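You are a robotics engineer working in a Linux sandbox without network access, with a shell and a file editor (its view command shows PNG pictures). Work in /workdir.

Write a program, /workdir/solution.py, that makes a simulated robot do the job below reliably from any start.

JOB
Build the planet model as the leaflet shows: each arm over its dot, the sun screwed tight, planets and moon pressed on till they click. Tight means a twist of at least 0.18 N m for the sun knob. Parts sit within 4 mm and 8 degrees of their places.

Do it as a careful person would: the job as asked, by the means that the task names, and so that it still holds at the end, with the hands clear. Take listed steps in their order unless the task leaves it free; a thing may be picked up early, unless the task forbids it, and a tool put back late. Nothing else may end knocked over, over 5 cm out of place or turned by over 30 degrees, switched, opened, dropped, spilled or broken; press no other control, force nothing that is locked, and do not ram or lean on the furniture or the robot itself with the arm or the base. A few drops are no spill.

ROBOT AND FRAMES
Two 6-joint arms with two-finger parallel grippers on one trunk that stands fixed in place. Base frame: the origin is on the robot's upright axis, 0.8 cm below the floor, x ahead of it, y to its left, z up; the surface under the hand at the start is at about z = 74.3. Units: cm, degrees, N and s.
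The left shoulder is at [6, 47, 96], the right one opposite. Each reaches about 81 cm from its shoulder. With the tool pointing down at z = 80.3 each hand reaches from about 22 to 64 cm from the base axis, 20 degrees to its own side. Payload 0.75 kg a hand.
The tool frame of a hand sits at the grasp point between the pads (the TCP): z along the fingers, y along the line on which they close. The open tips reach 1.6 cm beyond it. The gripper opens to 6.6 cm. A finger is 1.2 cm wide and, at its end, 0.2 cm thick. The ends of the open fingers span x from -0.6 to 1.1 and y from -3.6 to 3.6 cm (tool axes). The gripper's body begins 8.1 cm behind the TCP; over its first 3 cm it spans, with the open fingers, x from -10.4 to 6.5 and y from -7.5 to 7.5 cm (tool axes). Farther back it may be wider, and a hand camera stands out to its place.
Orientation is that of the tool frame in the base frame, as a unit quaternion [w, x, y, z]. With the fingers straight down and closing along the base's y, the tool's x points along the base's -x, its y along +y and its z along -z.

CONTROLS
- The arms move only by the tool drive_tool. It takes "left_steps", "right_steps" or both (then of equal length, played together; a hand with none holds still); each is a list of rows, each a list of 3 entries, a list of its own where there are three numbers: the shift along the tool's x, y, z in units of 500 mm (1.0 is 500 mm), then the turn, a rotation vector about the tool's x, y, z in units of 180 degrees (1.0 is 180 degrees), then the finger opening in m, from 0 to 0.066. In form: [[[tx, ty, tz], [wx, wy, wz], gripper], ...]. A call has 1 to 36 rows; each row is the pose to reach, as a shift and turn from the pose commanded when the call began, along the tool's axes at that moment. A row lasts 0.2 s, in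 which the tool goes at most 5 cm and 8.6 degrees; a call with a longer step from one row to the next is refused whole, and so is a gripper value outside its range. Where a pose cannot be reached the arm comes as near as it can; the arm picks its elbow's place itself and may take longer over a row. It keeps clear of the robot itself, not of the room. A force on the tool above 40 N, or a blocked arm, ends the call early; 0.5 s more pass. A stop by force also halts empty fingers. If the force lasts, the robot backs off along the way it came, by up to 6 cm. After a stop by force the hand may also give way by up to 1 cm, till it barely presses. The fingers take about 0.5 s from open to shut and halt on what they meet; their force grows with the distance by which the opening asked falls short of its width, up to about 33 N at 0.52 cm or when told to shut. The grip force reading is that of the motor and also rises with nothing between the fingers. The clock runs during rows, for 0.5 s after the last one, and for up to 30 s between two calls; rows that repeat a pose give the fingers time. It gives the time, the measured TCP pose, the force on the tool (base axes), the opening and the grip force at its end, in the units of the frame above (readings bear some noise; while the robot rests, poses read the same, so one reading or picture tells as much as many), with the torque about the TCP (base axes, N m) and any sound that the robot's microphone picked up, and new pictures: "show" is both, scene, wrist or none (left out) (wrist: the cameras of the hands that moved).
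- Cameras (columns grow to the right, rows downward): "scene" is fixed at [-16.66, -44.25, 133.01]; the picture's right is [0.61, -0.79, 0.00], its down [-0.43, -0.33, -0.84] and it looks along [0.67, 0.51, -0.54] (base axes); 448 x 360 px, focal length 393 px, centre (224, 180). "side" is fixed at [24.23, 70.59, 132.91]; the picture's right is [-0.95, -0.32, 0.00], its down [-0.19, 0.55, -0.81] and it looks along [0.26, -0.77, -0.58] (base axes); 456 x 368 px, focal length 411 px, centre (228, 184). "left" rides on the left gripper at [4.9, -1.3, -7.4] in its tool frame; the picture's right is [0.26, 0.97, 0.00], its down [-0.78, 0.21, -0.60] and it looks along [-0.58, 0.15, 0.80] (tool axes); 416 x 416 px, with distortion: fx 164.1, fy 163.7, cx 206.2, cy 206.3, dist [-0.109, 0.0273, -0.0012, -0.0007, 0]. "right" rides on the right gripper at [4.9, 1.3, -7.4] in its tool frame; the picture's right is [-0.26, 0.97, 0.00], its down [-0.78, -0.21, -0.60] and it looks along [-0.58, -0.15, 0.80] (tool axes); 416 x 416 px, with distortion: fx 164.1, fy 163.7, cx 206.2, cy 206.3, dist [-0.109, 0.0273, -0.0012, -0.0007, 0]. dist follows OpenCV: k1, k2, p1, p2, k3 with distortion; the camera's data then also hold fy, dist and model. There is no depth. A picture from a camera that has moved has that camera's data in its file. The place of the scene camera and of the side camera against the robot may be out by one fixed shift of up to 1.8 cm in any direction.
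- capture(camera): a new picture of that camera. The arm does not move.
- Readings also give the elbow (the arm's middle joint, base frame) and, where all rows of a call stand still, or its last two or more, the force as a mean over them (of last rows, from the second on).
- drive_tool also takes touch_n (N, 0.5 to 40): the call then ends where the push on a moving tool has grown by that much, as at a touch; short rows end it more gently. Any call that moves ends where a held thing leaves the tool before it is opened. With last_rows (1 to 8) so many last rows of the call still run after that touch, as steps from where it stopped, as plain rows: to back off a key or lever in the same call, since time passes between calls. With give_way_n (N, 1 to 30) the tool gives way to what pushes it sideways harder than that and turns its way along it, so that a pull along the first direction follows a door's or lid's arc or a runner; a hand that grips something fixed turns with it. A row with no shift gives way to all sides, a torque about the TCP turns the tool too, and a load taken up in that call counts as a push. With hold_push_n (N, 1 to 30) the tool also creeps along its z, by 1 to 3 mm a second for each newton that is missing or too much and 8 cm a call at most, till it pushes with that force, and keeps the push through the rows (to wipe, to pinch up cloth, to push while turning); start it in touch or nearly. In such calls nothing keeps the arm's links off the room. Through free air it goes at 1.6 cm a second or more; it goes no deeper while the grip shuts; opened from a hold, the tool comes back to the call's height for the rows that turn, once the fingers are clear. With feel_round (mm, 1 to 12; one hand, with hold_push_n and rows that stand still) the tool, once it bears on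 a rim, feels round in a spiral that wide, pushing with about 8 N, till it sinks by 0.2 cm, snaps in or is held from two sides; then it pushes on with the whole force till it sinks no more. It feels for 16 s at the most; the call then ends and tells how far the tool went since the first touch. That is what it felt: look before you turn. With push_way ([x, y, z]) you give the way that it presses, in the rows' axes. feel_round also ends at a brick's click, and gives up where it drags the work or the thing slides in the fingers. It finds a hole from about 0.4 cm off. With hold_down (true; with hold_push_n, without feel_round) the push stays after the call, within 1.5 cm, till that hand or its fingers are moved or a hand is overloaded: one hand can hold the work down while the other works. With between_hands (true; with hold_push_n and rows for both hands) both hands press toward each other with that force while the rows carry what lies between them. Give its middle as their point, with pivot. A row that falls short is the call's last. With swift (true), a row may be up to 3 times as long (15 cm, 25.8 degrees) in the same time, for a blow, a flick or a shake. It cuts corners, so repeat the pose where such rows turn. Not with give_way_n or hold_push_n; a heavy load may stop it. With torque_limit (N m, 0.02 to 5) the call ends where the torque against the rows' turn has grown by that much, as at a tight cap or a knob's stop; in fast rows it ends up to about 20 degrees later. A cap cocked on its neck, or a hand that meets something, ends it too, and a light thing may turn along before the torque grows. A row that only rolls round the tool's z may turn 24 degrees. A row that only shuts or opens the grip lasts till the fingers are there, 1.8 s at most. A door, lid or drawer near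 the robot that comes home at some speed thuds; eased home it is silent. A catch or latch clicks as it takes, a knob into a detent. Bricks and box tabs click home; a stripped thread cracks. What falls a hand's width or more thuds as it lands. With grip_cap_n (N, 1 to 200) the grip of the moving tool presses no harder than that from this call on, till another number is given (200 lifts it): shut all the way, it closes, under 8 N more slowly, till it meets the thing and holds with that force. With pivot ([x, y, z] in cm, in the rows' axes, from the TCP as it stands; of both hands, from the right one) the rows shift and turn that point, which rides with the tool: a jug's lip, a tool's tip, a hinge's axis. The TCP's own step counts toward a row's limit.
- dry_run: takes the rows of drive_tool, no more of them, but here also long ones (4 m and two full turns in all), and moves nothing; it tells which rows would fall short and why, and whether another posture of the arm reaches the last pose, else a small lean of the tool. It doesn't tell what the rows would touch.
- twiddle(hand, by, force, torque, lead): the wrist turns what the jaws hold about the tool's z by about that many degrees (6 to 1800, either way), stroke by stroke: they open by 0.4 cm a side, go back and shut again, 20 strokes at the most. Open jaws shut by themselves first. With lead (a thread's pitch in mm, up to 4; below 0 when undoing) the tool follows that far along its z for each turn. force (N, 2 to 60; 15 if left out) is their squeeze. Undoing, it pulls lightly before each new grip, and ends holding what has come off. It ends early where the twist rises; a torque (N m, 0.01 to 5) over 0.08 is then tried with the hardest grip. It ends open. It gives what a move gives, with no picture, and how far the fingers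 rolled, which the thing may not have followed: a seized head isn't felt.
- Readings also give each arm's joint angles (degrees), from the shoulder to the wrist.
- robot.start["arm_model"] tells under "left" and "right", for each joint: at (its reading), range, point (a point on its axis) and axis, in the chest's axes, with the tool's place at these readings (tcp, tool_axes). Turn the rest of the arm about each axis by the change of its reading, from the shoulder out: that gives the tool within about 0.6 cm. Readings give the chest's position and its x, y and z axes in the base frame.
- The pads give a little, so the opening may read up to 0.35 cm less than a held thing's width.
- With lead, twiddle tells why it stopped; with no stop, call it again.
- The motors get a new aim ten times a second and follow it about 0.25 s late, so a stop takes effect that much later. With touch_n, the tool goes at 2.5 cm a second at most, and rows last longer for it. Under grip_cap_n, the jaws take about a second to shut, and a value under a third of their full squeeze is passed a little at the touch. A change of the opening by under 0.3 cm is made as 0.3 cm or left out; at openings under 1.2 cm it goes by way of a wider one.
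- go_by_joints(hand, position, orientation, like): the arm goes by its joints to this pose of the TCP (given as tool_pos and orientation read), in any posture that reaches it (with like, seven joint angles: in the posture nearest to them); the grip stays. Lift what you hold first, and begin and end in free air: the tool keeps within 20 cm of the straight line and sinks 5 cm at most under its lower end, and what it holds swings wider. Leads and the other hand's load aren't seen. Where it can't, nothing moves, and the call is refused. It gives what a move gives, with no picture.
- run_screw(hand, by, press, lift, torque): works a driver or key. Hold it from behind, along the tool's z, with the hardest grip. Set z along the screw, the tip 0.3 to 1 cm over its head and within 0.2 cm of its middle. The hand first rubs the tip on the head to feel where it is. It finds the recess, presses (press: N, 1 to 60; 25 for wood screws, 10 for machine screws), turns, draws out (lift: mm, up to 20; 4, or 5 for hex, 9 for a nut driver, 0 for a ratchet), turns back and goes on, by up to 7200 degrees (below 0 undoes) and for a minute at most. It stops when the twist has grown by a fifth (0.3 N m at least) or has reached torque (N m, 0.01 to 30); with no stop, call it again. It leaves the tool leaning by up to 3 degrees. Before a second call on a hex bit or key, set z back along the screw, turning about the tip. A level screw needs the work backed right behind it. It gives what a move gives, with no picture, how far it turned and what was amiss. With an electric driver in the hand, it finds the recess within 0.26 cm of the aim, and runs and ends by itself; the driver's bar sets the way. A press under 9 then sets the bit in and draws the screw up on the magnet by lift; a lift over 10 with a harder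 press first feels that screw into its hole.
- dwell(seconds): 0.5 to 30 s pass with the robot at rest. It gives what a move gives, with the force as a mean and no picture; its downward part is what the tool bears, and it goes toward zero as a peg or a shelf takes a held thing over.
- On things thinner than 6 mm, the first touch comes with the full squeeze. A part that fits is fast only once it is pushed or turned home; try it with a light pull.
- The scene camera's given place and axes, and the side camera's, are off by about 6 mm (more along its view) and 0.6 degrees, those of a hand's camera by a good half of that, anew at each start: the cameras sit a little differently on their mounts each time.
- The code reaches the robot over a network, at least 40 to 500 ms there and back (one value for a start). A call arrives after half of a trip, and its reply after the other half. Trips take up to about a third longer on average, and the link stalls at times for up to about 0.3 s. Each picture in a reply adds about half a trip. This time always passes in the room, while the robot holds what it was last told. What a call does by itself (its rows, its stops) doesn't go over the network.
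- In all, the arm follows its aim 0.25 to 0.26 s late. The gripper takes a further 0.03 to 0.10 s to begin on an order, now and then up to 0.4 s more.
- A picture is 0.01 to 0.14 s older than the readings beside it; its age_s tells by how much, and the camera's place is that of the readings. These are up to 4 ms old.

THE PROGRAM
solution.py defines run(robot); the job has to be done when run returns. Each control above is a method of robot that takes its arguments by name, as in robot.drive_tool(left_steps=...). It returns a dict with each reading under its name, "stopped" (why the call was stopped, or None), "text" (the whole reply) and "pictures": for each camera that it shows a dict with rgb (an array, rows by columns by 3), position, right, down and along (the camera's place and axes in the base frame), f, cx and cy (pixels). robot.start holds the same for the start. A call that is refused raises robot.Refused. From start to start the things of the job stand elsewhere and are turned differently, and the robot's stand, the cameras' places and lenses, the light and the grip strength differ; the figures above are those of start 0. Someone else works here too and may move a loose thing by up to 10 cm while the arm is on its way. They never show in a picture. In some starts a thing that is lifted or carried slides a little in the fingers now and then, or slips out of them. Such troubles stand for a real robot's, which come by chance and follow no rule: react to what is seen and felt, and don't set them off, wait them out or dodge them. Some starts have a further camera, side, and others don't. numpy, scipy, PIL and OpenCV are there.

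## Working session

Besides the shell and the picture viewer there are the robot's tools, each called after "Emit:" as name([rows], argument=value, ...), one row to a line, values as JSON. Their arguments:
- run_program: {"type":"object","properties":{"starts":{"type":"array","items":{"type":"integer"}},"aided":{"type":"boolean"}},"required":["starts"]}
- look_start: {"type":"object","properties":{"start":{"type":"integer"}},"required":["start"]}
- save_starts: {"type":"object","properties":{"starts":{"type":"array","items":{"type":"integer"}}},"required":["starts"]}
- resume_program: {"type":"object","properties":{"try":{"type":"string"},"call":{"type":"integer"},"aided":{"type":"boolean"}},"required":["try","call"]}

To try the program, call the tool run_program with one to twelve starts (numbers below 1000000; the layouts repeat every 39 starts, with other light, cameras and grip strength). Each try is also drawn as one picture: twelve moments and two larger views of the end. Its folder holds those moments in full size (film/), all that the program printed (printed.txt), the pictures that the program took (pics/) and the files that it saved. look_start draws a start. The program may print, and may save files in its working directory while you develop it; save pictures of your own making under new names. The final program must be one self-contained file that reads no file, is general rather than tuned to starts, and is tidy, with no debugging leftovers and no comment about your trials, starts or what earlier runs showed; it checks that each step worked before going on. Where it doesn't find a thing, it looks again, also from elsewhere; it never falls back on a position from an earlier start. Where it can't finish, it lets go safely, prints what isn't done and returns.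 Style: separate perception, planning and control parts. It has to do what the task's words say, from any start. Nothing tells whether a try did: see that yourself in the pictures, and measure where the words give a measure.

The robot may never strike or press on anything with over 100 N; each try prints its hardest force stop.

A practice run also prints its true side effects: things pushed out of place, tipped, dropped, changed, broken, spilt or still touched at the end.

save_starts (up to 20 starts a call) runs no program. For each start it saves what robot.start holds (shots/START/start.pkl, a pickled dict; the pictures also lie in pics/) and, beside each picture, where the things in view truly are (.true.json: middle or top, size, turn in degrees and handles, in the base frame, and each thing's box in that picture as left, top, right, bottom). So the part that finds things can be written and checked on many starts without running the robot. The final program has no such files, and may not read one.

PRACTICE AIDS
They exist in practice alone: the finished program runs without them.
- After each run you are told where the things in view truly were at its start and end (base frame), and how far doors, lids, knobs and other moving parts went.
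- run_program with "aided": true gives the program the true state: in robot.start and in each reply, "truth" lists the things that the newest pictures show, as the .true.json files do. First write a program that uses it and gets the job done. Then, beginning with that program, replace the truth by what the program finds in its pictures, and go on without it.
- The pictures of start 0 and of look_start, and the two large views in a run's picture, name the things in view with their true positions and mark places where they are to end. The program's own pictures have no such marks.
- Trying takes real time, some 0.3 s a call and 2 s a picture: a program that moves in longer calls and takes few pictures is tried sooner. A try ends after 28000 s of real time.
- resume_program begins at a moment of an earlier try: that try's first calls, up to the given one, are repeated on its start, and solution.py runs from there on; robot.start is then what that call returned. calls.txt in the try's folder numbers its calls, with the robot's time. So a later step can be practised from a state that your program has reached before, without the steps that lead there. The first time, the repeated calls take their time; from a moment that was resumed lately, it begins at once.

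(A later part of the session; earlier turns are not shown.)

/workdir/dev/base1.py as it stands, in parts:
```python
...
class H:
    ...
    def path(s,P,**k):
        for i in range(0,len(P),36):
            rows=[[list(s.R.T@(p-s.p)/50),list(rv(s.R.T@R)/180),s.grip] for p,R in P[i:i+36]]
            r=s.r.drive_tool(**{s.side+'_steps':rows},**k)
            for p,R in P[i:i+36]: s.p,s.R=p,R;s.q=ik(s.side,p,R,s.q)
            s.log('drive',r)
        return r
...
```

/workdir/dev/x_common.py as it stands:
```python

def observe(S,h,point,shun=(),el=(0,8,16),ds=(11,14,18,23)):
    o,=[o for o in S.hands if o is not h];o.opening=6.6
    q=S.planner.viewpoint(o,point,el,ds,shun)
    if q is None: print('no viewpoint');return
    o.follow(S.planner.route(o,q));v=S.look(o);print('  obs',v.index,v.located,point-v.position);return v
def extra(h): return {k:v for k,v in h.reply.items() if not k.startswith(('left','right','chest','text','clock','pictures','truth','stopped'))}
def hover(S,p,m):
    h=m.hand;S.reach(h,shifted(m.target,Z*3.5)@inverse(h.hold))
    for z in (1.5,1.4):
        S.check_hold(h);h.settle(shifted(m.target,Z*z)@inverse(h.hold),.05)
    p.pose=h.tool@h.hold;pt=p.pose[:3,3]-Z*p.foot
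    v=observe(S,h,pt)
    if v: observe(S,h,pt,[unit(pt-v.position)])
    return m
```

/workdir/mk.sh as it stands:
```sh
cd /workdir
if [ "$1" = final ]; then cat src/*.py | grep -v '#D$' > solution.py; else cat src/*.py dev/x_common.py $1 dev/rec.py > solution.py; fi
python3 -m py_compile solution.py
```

View /workdir/tmp/a.png

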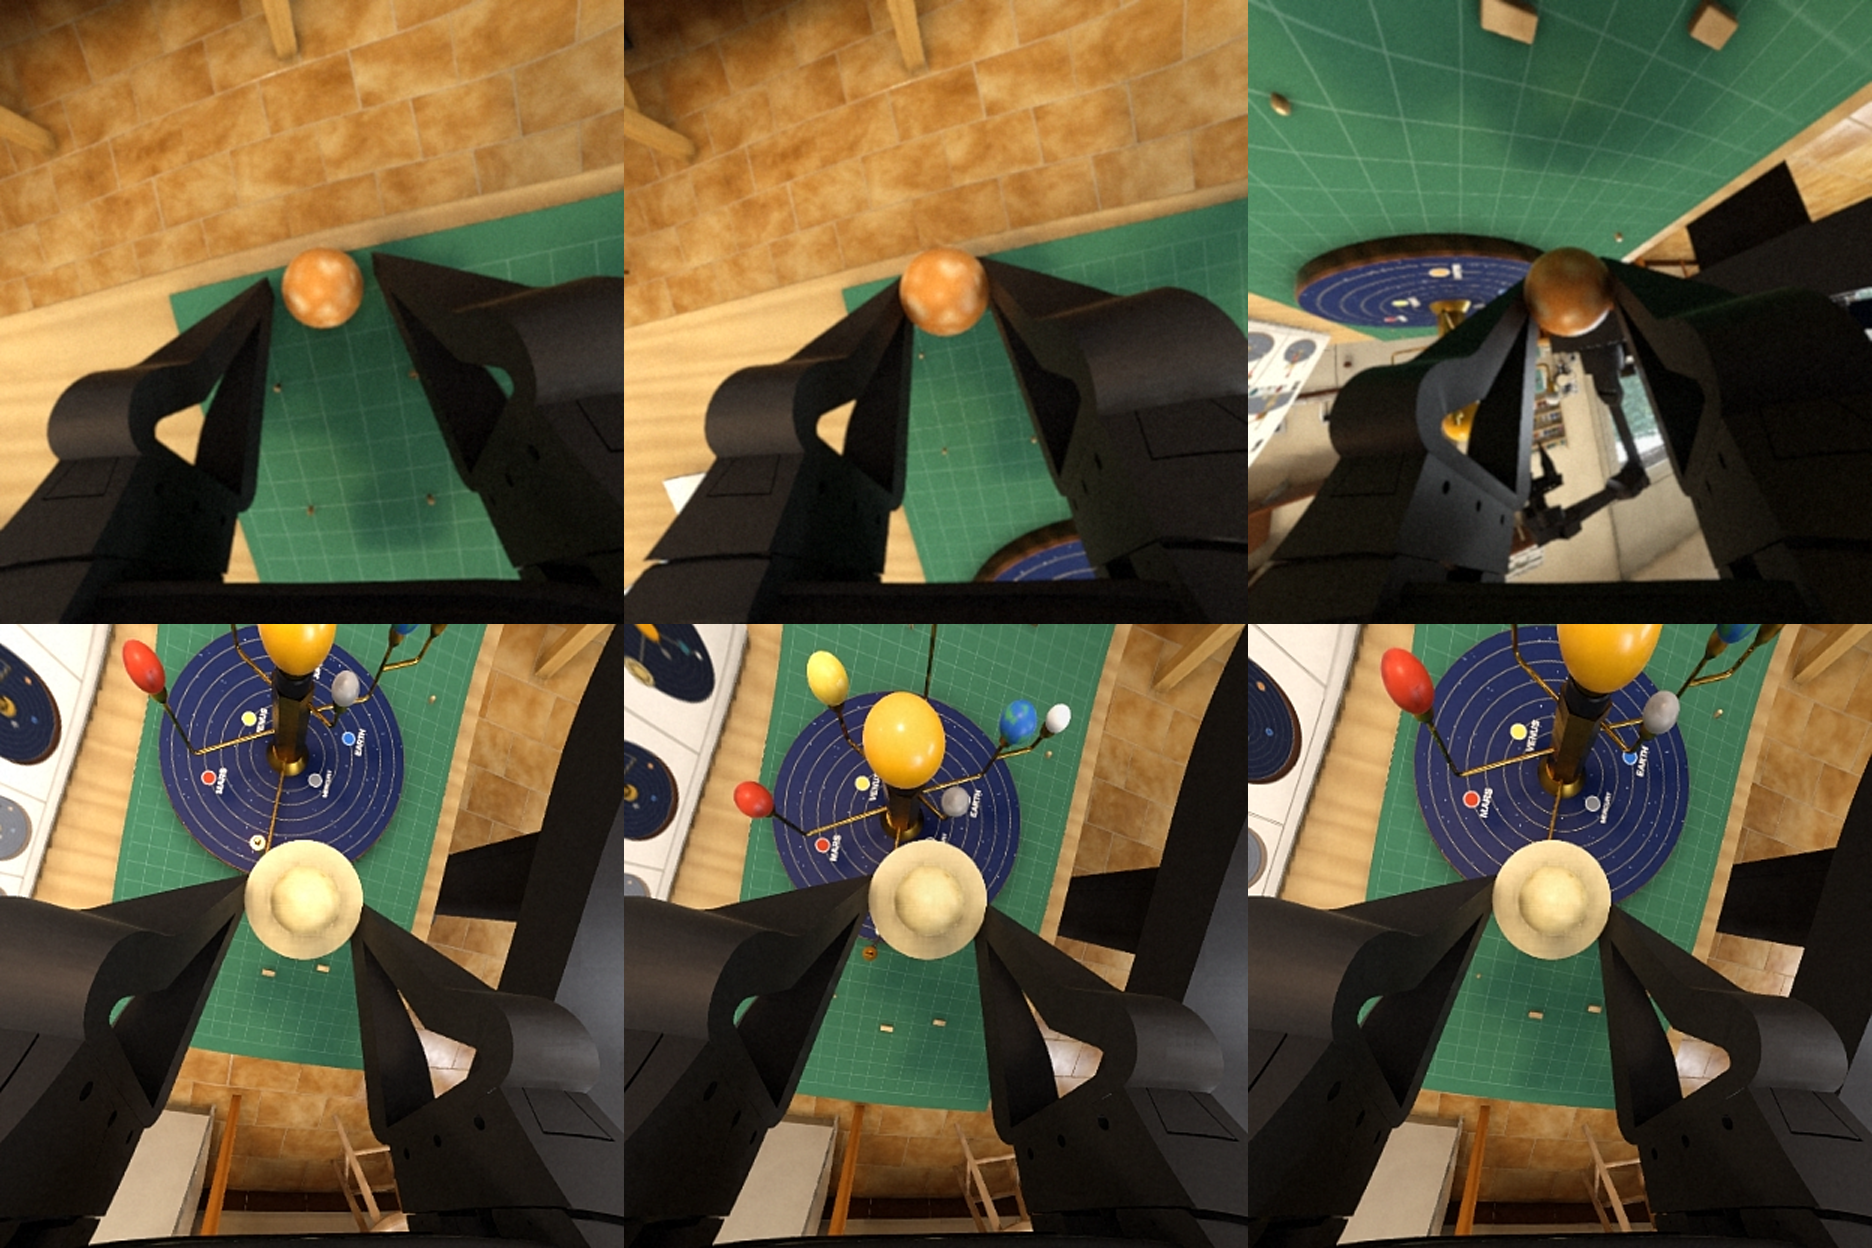

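```bash
cd /workdir; cat src/h_watch.py; cat src/g_hand.py
```

```text
# ======================================================================================
# Control: looking round
# ======================================================================================

class Surveyor:
    """Takes the hands' cameras about and keeps the scene up to date."""

    STAND = pose([-50, 0, -74.3])  # Roughly the robot's base, from the middle of the work.
    # Places of the left hand from the dial's middle, with heading and lean; the right mirrors them.
    TOUR = [((-10, 6, 20), 100, -10), ((-6, 12, 24), 180, 0), ((0, 18, 19), 70, -10), ((-10, 20, 18), 225, 0),
            ((-8, 24, 20), 180, 0), ((-4, 26, 20), 135, 0), ((0, 30, 19), 90, 0), ((3, 30, 18), 270, 0),
            ((-19, 28, 22), 200, 0), ((-20, 10, 24), 130, 0), ((-18, 20, 22), 80, 0)]

    def __init__(self, robot):
        self.robot, self.scene = robot, Scene()
        self.hands = [Hand(robot, side, self.STAND) for side in ("left", "right")]
        self.planner = Planner(self.scene, self.hands)

    def look(self, hand):
        """A new picture; where it shows enough printed lines, they calibrate the arm."""
        view, dial = hand.picture(), self.scene.dial
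        view.pose, spread = hand.calibration.predict(hand.joints, hand.mount)
        fix = locate(view, spread, None if dial.pose is None else dial.pose[:2, 3])
        view.located = fix is not None
        view.mask_gripper(view.pose @ inverse(hand.mount), hand.width)
        if view.located:
            hand.calibration.correct(hand.joints, hand.mount, view.pose, fix.information)
            self.scene.clutter = weeded(self.scene.clutter, view)
            if fix.centre is not None:
                yaw = find_dial_yaw(fix.centre, [view], 0 if dial.pose is None else bearing(dial.pose[:3, 0]))
                self.scene.move_dial(pose(np.r_[fix.centre, 0], turn(Z * yaw)))
        return view

    def tour(self, hand):
        """Pictures of the hand's half of the table, from above all that stands on it."""
        views = []
        for place, heading, lean in self.TOUR:
            middle = np.zeros(3) if self.scene.dial.pose is None else self.scene.dial.pose[:3, 3]
            tool = pose(middle + np.multiply(place, [1, hand.sign, 1]), aim(heading * hand.sign, lean))
            while (joints := hand.calibration.joints(tool)) is None or joints[2] < 30:
                tool = shifted(tool, [-1, hand.sign, 0])
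            hand.follow([joints])
            views.append(self.look(hand))
        hand.follow([hand.home])
        return views

    def survey(self):
        """Calibrate both hands and find the dial, the leaflet, the mat and the parts."""
        scene, views = self.scene, []
        for hand in self.hands:
            hand.jump(hand.home)
        for hand in self.hands:
            seen = self.tour(hand)
            mean = View(dict(self.robot.start["pictures"][hand.side], rgb=np.mean([v.rgb for v in seen], 0)))
            mean.pose = hand.mount
            hand.remount(fit_mount(mean, hand.width))
            for view in seen:
                view.mask_gripper(view.pose @ inverse(hand.mount), hand.width)
            views += [view for view in seen if view.located]
        if scene.dial.pose is None:
            raise Setback("the dial was not found")
        centre = scene.dial.pose[:2, 3]
        yaw = find_dial_yaw(centre, best_views(views, np.r_[centre, 0]))
        if yaw is None:
            raise Setback("the dots on the dial were not found")
        scene.move_dial(pose(np.r_[centre, 0], turn(Z * yaw)))
        mosaic = Mosaic(views, centre + [-30, -44], centre + [36, 44])
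        scene.leaflet.pose, scene.mat = find_leaflet(scene.leaflet, mosaic), find_mat(mosaic)
        for part, frame in find_parts(scene, mosaic).items():
            part.pose = frame
        scene.clutter = find_clutter(scene, mosaic)
        for part in scene.parts:
            if part.pose is None:
                self.search(part)

    def views_of(self, point, elevations, nearest):
        """Pictures of a point from different sides, taken by the nearer hand."""
        hand = min(self.hands, key=lambda hand: length(apply(hand.calibration.base(), hand.linkage.shoulder) - point))
        views = []
        self.make_room(hand)
        for elevation in elevations:
            joints = self.planner.viewpoint(hand, point, (elevation, elevation - 12), nearest * 1.2 ** np.arange(5),
                                            [unit(point - view.position) for view in views])
            if joints is not None:
                self.travel(hand, joints, OPEN)
                views.append(self.look(hand))
        return views

    def inspect(self, part):
        """Look closely at how a part stands or lies; it is lost if it is not there."""
        views = self.views_of(part.pose[:3, 3], [88, 55, 55, 55], 11.5)
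        if not views:
            return part.lose()
        located = [view for view in views if view.located]
        trusted = located if len(located) > 1 else views
        frame = track(part, fit_any_way(part, part.pose, trusted), trusted, spread_of(0.3, 0.3, 0.01, 0.01))
        D('  inspect', part, frame is not None and (difference(frame, part.pose), frame[2, 3], tilt(frame)), [view.index for view in views], len(located), TR(part)) #D
        if frame is None:
            return part.lose()
        part.pose = grounded(part, find_axis(part, frame, views) if part.round else frame)

    def search(self, part):
        """Look for a part where it last was, in its seat or on the table, then all over the table."""
        scene, seat, last = self.scene, self.scene.seat, part.last_place
        spots = [scene.dial.pose[:2, 3] + shift for shift in product((12, -12), (-30, 30, -11, 11))]
        if last is not None:
            spots = sorted(spots + [last[:2]], key=lambda spot: length(spot - last[:2]))
            if last[2] > POST_FOOT and length(seat(part)[:2, 3] - last[:2]) < 4:
                views = self.views_of(seat(part)[:3, 3], [60] * 3, 14)
                part.pose = track(part, seat(part), views, spread_of(0.2, 0.3, 1, 3))
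                part.fitted = part.pose is not None
                D('  on seat?', part.fitted and difference(part.pose, seat(part)), TR(part)) #D
        mirages = []
        while spots and part.pose is None:
            spot = spots.pop(0)
            views = [view for view in self.views_of(np.r_[spot, DIAL_TOP], [72] * 4, 16) if view.located]
            mosaic = Mosaic(views, spot - 17, spot + 17)
            while views and (found := find_parts(scene, mosaic, True, mirages)):
                for missing, frame in found.items():
                    missing.pose = frame
                    D('  found', missing, frame[:3, 3], last, 'tilt %.0f' % tilt(frame), TR(missing), [view.index for view in views]) #D
                    self.inspect(missing)
                    if missing.pose is None:
                        mirages.append([*frame[:3, 3], 1])

    def make_room(self, hand):
        """Park the other hand."""
        for other in self.hands:
            if other is not hand and other.load is None and np.abs(other.joints - other.home)[:3].max() > 5:
                other.follow(sum(self.planner.route(other, np.r_[other.home[:5], other.joints[5]]), []))

    def travel(self, hand, joints, opening=None):
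        """Take a hand to joints through free air, and its fingers to an opening on the way."""
        self.make_room(hand)
        first, last = self.planner.route(hand, joints, opening)
        if opening in (None, hand.opening):
            return hand.follow(first + last)
        if first:
            hand.follow(first)
        hand.set_opening(opening)
        hand.follow(last)

    def reach(self, hand, tool, opening=None):
        self.travel(hand, hand.posture(tool), opening)

# ======================================================================================
# Control: one hand
# ======================================================================================

class Hand:
    """Drives one arm in joint space, making up for the sag and the friction of its joints."""

    FRICTION = np.array([0.2, 0.15, 0.2, 0.15, 0.12, 0.25])
    LOAD_FRICTION = np.array([0, 0.07, 0.05, 0, 0, 0])
    LEAST_STEP = np.array([0.035, 0.06, 0.08, 0.12, 0.1, 0.3])
    SAG = np.array([0, -0.16, -0.16, 0, 0, 0])
    COMPLIANCE = np.array([0.28, 0.28, 0.28, 1.0, 1.0, 2.0])

    def __init__(self, robot, side, stand):
        self.robot, self.side = robot, side
        self.sign, self.clicked = 1 if side == "left" else -1, False
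        self.linkage = Linkage(robot.start["arm_model"][side], np.round(robot.start["chest position"], 1))
        self.calibration = Calibration(self.linkage, stand)
        self.read(robot.start)
        self.command, self.opening = self.joints, self.width
        self.mount = inverse(self.linkage.forward(self.joints)) @ View(robot.start["pictures"][side]).pose
        self.slack = np.array([-self.FRICTION, self.FRICTION])
        self.home = self.linkage.solve(pose([34, self.sign * 42, 106], aim(180, 0)))
        self.in_step, self.load, self.hold = False, None, None

    def read(self, reply):
        def reading(name):
            return reply[f"{self.side}_{name}"]

        self.reply, self.width, self.force = reply, reading("width"), np.array(reading("wrist_force"))
        self.clicked |= any(sound in str(reply.get("heard")) for sound in ("snap", "click"))
        if reply.get("heard") or reply.get("stopped"): D('  !!', reply.get("heard"), reply.get("stopped")) #D
        rounded = np.delete(reading("joint angles"), 2) * self.linkage.signs
        pivots, axes, tool = self.linkage.chain(rounded)
        slopes = np.radians(np.cross(axes, tool[:3, 3] - pivots))
        miss = reading("tool_pos") - tool[:3, 3]
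        self.joints = rounded + slopes @ np.linalg.solve(slopes.T @ slopes + 0.06 * np.eye(3), miss)

    @property
    def tool(self):
        """The gripper's true pose on the mat."""
        return self.calibration.tool(self.joints)

    @property
    def sight(self):
        """The direction in which the camera sees the load."""
        return unit(difference(self.tool @ self.hold, self.tool @ self.mount)[:3])

    @property
    def gripping(self):
        """Whether the fingers stand as wide as the load is."""
        return self.load is not None and self.width > (0.2 if by_cup(self.hold) else 1.7 * self.load.radius - 0.25)

    def posture(self, tool):
        joints = self.calibration.joints(tool)
        if joints is None:
            raise Setback(f"a place is out of the {self.side} hand's reach")
        return joints

    def order(self, control, **arguments):
        """Make a call that moves this arm; a stop or a refusal is a setback."""
        try:
            self.read(getattr(self.robot, control)(**arguments))
        except self.robot.Refused as refusal:
            raise Setback(f"refused: {refusal}") from None
        short = any(words in self.reply["text"] for words in ("out of reach", "approached as far as"))
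        if self.reply["stopped"] or short:
            self.command, self.in_step = self.joints, False
            raise Setback(self.reply["stopped"] or f"the {self.side} arm fell short")

    def jump(self, joints):
        """Go to joints by an absolute order, after which the commanded pose is known."""
        goal = self.linkage.forward(joints)
        self.order("go_by_joints", hand=self.side, position=goal[:3, 3].tolist(),
                   orientation=np.roll(Rotation.from_matrix(goal[:3, :3]).as_quat(), 1).tolist(),
                   like=np.insert(joints * self.linkage.signs, 2, 0).tolist())
        self.command, self.in_step = joints, True

    def send(self, commands, **options):
        """Play joint commands, one a row."""
        commands = self.eased(commands)
        for first in range(0, len(commands), 36):
            batch = commands[first:first + 36]
            origin = inverse(self.linkage.forward(self.command))
            steps = [origin @ self.linkage.forward(command) for command in batch]
            rows = [[(step[:3, 3] / 50).tolist(), (turn_vector(step[:3, :3]) / 180).tolist(),
                     min(float(self.opening) / 100, 0.066)] for step in steps]
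            self.order("drive_tool", **{f"{self.side}_steps": rows}, **options)
            self.command = batch[-1]

    def idle_command(self, joints):
        """The command at which the joints rest here without straining against friction."""
        return joints + self.SAG * self.linkage.weight(joints) + self.slack.mean(0)

    def follow(self, path, pace=4.0, learn=0.25, push=(0, 0, 0), **options):
        """Run through a path of joint values, at most pace cm a row, exerting the force push.

        In free air, learn is the share of the final miss that is put down to friction.
        """
        points = [self.joints]
        for goal in path:
            start = points[-1]
            marks = [self.linkage.forward(joints) for joints in np.linspace(start, goal, 7)]
            steps = np.array([difference(b, a) for a, b in zip(marks, marks[1:])])
            rows = max(6 * length(steps[:, :3]).max() / pace, 0.82 * length(steps[:, 3:]).max(),
                       np.abs(goal - start).max() / 10)
            points += list(np.linspace(start, goal, int(rows) + 2)[1:])
        points = [joints + self.COMPLIANCE * self.linkage.torques(joints, push) for joints in points]
        rest, commands = self.joints, []
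        for joints in points[1:]:
            ways = np.sign(joints - rest) * (np.abs(joints - rest) > self.LEAST_STEP)
            rest = np.where(ways, joints, rest)
            friction = (self.slack[1] - self.slack[0]) / 2 + self.LOAD_FRICTION * np.abs(self.linkage.weight(rest))
            commands.append(self.idle_command(rest) + ways * np.maximum(friction, 0.01))
        self.send(commands, **options)
        if learn and length(difference(self.calibration.tool(rest), self.tool)[:3]) > 0.9: D('  !! lag', difference(self.calibration.tool(rest), self.tool)[:3], len(commands)) #D
        if learn and length(difference(self.calibration.tool(rest), self.tool)[:3]) > 2.2:
            raise Setback(f"something holds the {self.side} hand back")
        self.slack = np.clip(self.slack + learn * np.clip(rest - self.joints, -0.7, 0.7) * [ways < 0, ways > 0], -2, 2)

    def glide(self, tool, pace=1.0, **manner):
        """Take the gripper to a pose on a straight line."""
        start = self.tool
        step = difference(tool, start)
        shares = np.linspace(0, 1, int(max(length(step[:3]) / pace, length(step[3:]) / 4)) + 2)[1:]
        path = [self.posture(nudged(start, share * step)) for share in shares]
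        if np.abs(np.diff([self.joints] + path, axis=0)).max() > 60:
            raise Setback(f"the {self.side} hand cannot go straight there")
        self.follow(path, 1.2 * pace, **manner)

    def settle(self, tool, tolerance=0.07, tries=6):
        """Glide to a pose through free air, and correct what friction leaves over."""
        for _ in range(tries):
            miss = difference(tool, self.tool)
            if length(miss * [1, 1, 0.3, 0.03, 0.03, 0.03]) < tolerance:
                break
            self.glide(tool)

    def dipped(self, joints, depth):
        """The joints after the shoulder alone has lowered the gripper, which it does very straight."""
        return joints + [0, np.degrees(depth / self.linkage.torques(joints, -100 * Z)[1]), 0, 0, 0, 0]

    def dip(self, depth):
        self.follow([self.dipped(self.joints, depth)], learn=0)

    def pressing(self, joints, force):
        """The command that presses straight down from these joints: the shoulder drives,
        while the other joints are braced and stay stuck."""
        return self.idle_command(self.dipped(joints, 0.6)) + self.COMPLIANCE * self.linkage.torques(joints, -force * Z)

    def bear_down(self, force):
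        self.send([self.pressing(self.joints, share * force) for share in (0.25, 0.5, 0.75, 1)])

    def let_up(self):
        """End a push, and tell whether the gripper has stayed down."""
        joints, level = self.joints, self.tool[2, 3]
        for force in (0, 0.7, 1.4, 2.1):
            self.send([self.pressing(joints, force)] * 2)
            D('  let up', force, difference(self.tool, self.calibration.tool(joints))[:3]) #D
            if self.tool[2, 3] < level + 0.18:
                return True
        return False

    def eased(self, commands):
        """The commands, with rows put in where a step would be too long for one row."""
        result = [self.command]
        for command in commands:
            step = difference(self.linkage.forward(command), self.linkage.forward(result[-1]))
            rows = int(max(length(step[:3]) / 4.5, length(step[3:]) / 7.5)) + 1
            result += list(np.linspace(result[-1], command, rows + 1)[1:])
        return result[1:]

    def move_fingers(self, opening):
        self.opening = opening
        self.send([self.command] * 2)

    def set_opening(self, opening):
        """Let the joints rest, then move the fingers."""
        self.send([self.idle_command(self.joints)])
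        self.move_fingers(opening)

    def remount(self, mount):
        self.calibration.reseat(self.mount, mount)
        self.mount = mount

    def picture(self):
        return View(self.robot.capture(camera=self.side)["pictures"][self.side])
```

```bash
cd /workdir; cat > /tmp/m.py <<'E'
import glob,cv2,numpy as np,os
rows=[]
for s in (321,326):
    f=sorted(glob.glob(f'/workdir/runs/058_start{s}/pics/*.png'),key=lambda x:int(os.path.basename(x).split('_')[0]))
    f=[x for x in f if 'left' in x or 'right' in x][-8:]
    print([os.path.basename(x) for x in f])
    ims=[cv2.putText(cv2.imread(x),f'{s} '+os.path.basename(x),(4,410),0,0.5,(0,255,255)) for x in f]
    rows+= [np.hstack(ims[:4]),np.hstack(ims[4:])]
cv2.imwrite('/workdir/tmp/a.png',np.vstack(rows))
E
python /tmp/m.py; ls runs/058_start322/pics | grep png | sort -n | tail -42 | tr '\n' ' '; tail -70 runs/058_start322/calls.txt | cut -c1-150
```

```text
['1059_right.png', '1070_right.png', '1072_right.png', '1074_right.png', '1077_right.png', '1084_right.png', '1092_right.png', '1103_right.png']
['1035_right.png', '1037_right.png', '1039_right.png', '1047_right.png', '1049_right.png', '1051_right.png', '1056_right.png', '1069_right.png']
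209_left.png 211_left.png 216_left.png 218_left.png 224_left.png 226_left.png 239_left.png 242_right.png 244_right.png 246_right.png 253_right.png 257_right.png 259_right.png 267_left.png 269_left.png 271_left.png 278_left.png 282_left.png 286_left.png 288_left.png 297_left.png 301_left.png 303_left.png 305_left.png 311_left.png 314_left.png 316_left.png 326_right.png 328_right.png 330_right.png 337_right.png 340_right.png 347_right.png 351_right.png 357_right.png 361_right.png 365_right.png 369_right.png 373_right.png 377_right.png 381_right.png 383_right.png 280 428.7 s drive_tool
281 428.8 s capture
282 430.1 s drive_tool
283 431.1 s drive_tool
284 432.7 s drive_tool
285 434.7 s drive_tool
286 437.8 s drive_tool
287 443.9 s drive_tool
288 444.6 s drive_tool
289 445.4 s drive_tool
290 445.5 s capture
291 446.8 s drive_tool
292 446.8 s capture
293 448.1 s drive_tool
294 448.2 s capture
295 449.3 s drive_tool
296 450.1 s drive_tool
297 450.9 s drive_tool
298 452.0 s drive_tool
299 454.0 s drive_tool
300 454.1 s capture
301 462.1 s drive_tool
302 466.5 s drive_tool
303 466.6 s capture
304 467.7 s drive_tool
305 468.5 s drive_tool
306 469.2 s drive_tool
307 470.0 s drive_tool
308 470.8 s drive_tool
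309 471.6 s drive_tool
310 471.7 s capture
311 472.7 s drive_tool
312 473.5 s drive_tool
313 474.8 s drive_tool
314 474.9 s capture
315 475.8 s drive_tool
316 476.6 s drive_tool
317 477.9 s drive_tool
318 479.3 s drive_tool
319 479.4 s capture
320 480.3 s drive_tool
321 481.1 s drive_tool
322 482.2 s drive_tool
323 482.3 s capture
324 483.2 s drive_tool
325 484.0 s drive_tool
326 485.2 s drive_tool
327 485.2 s capture
328 486.1 s drive_tool
329 486.9 s drive_tool
330 488.3 s drive_tool
331 488.3 s capture
332 489.2 s drive_tool
333 490.0 s drive_tool
334 491.8 s drive_tool
335 491.8 s capture
336 492.9 s drive_tool
337 493.9 s drive_tool
338 495.5 s drive_tool
339 495.5 s capture
340 521.3 s drive_tool
341 522.2 s drive_tool
342 522.3 s capture
343 524.1 s drive_tool
344 524.2 s capture
345 525.6 s drive_tool
346 526.6 s drive_tool
347 528.6 s drive_tool
348 530.6 s drive_tool
349 533.8 s drive_tool
```

View /workdir/tmp/a.png

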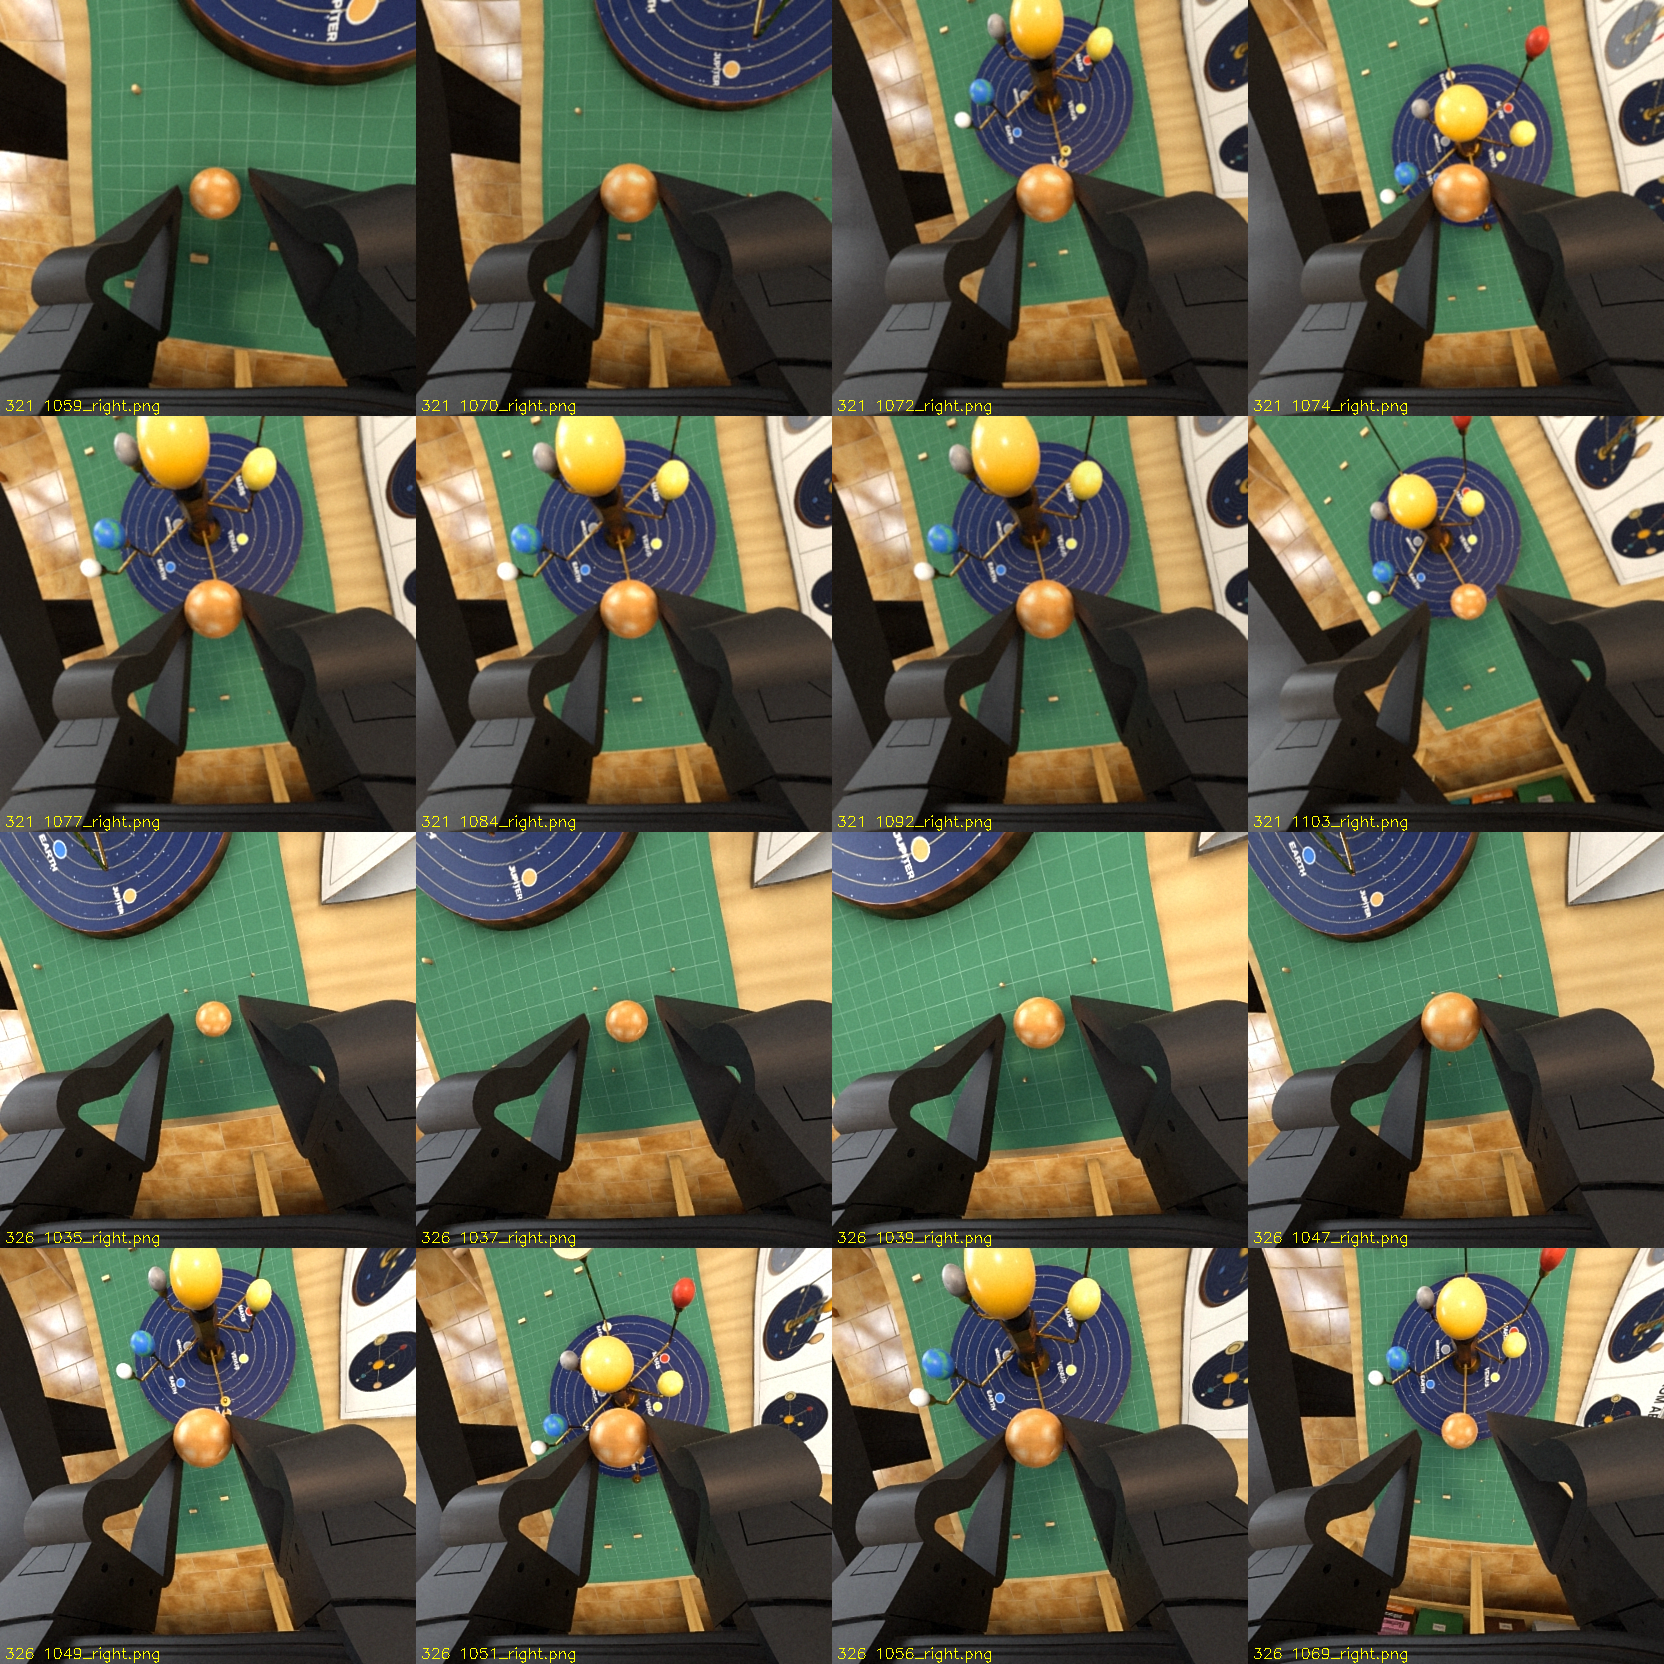

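```bash
cd /workdir; cat > dev/last.py <<'E'
import glob,cv2,numpy as np,os,sys
run,lo,hi=sys.argv[1],int(sys.argv[2]),int(sys.argv[3])
n=lambda x:int(os.path.basename(x).split('_')[0])
f=sorted(glob.glob(f'/workdir/runs/{run}/pics/*.png'),key=n)
f=[x for x in f if ('left' in x or 'right' in x) and lo<=n(x)<=hi]
k=int(np.ceil(np.sqrt(len(f)*1.2))); sz=min(416,1900//k)
ims=[cv2.putText(cv2.resize(cv2.imread(x),(sz,sz),interpolation=cv2.INTER_AREA),os.path.basename(x),(4,sz-6),0,0.5,(0,255,255)) for x in f]
while len(ims)%k: ims.append(ims[0]*0)
cv2.imwrite('/workdir/tmp/a.png',np.vstack([np.hstack(ims[i:i+k]) for i in range(0,len(ims),k)]))
E
python dev/last.py 058_start322 267 400
```

```text
(no output)
```

View /workdir/tmp/a.png

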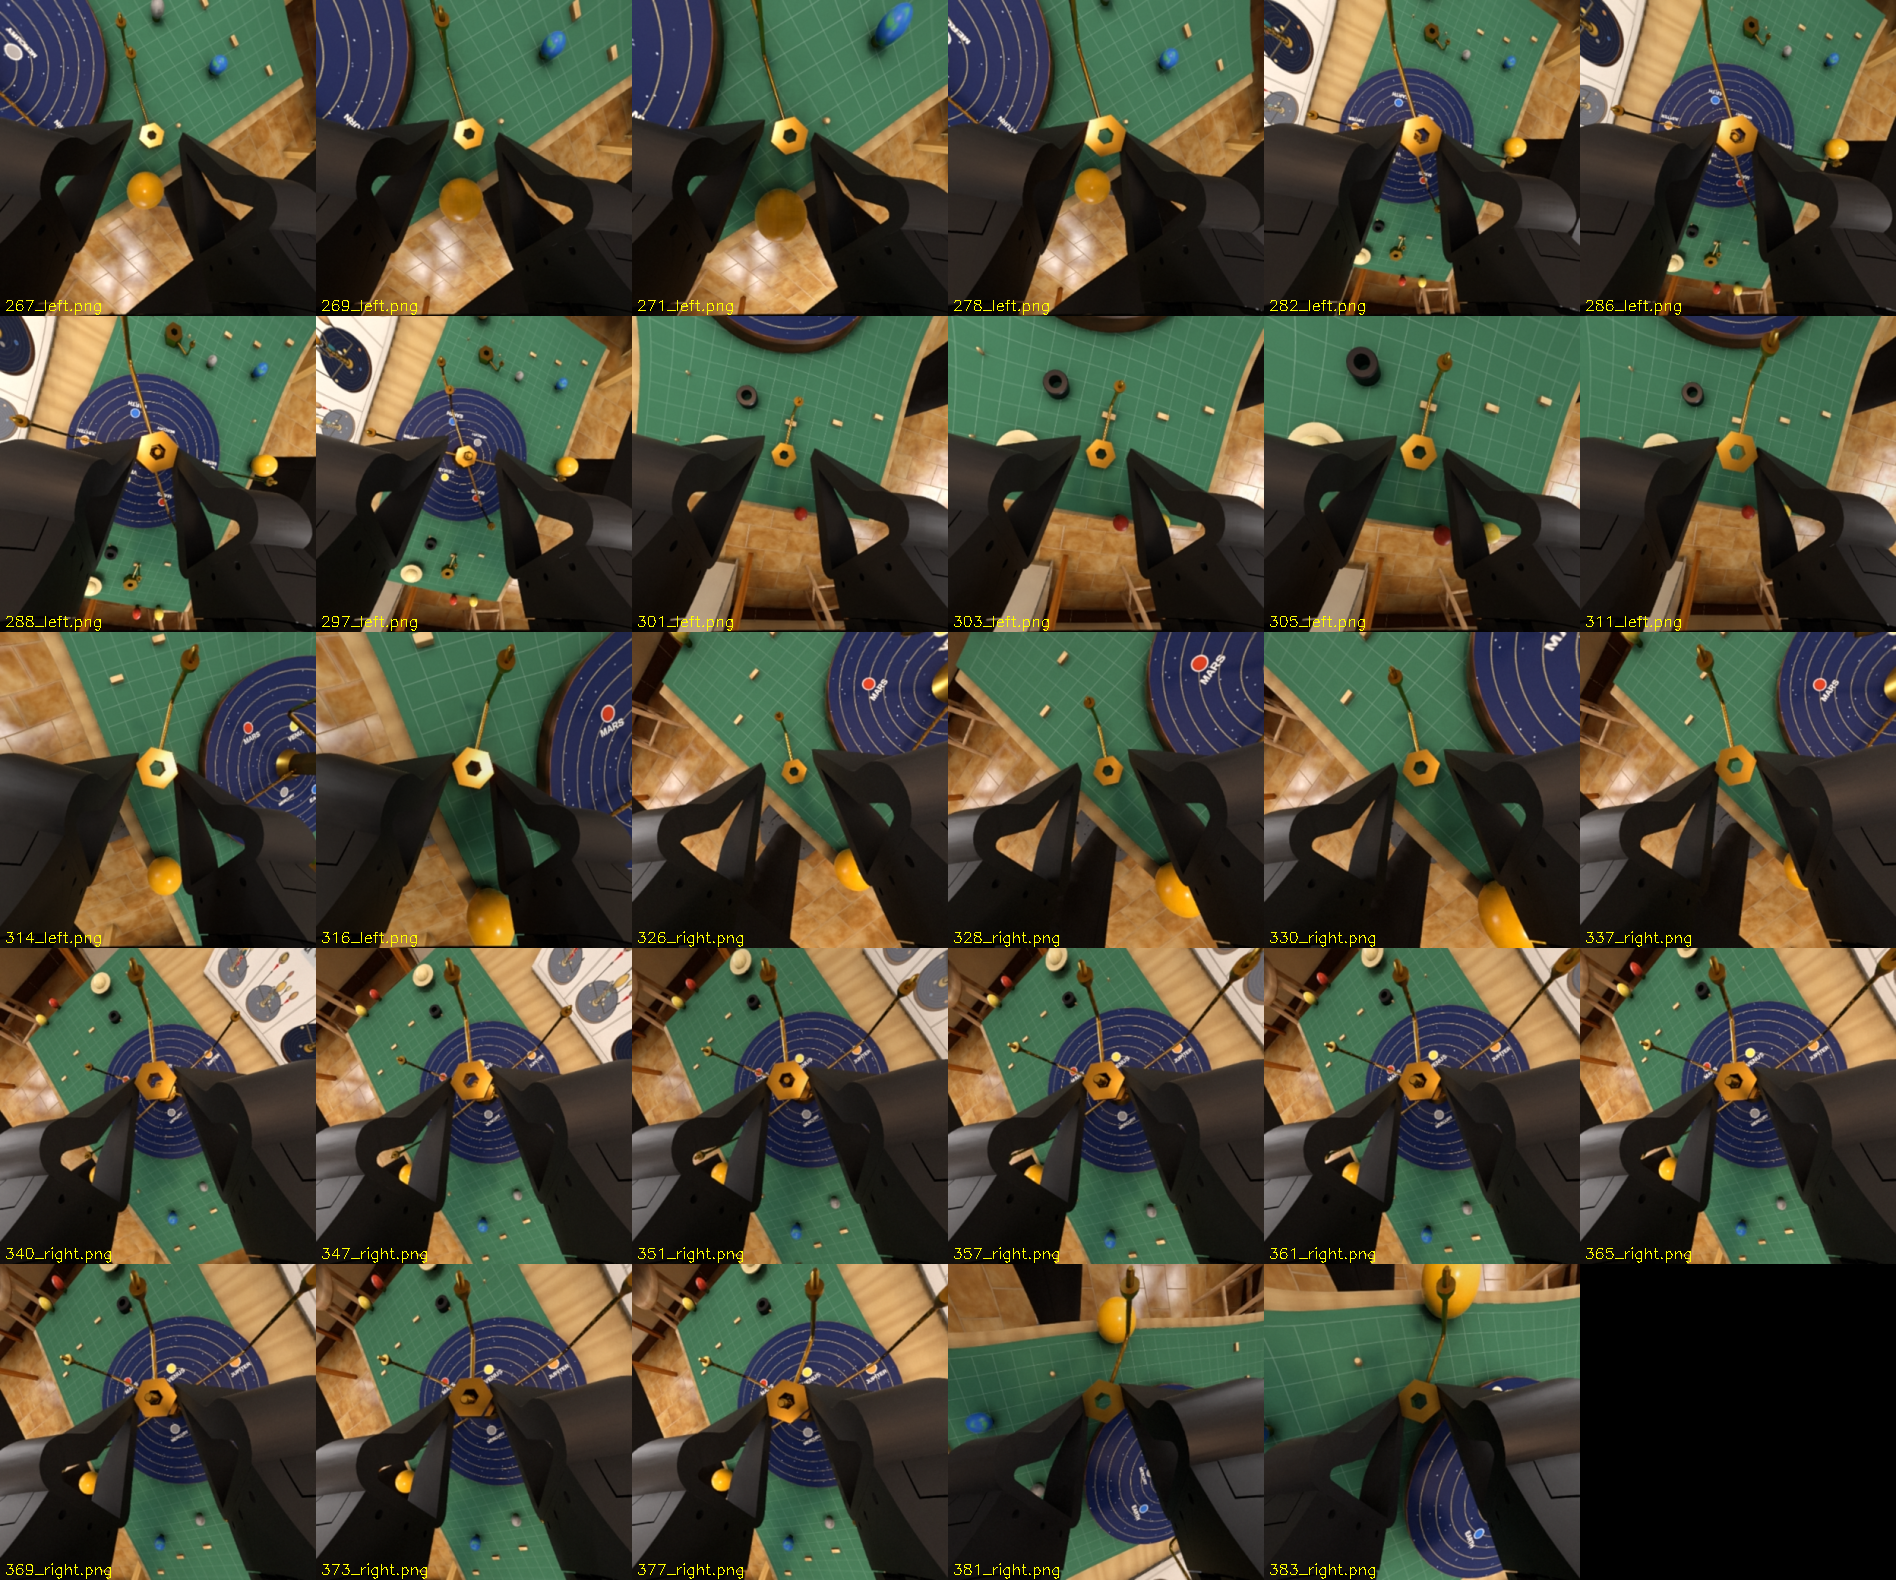

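```bash
cd /workdir; python dev/last.py 058_start322 185 262; sh mk.sh dev/x_0.py
```

```text
(no output)
```

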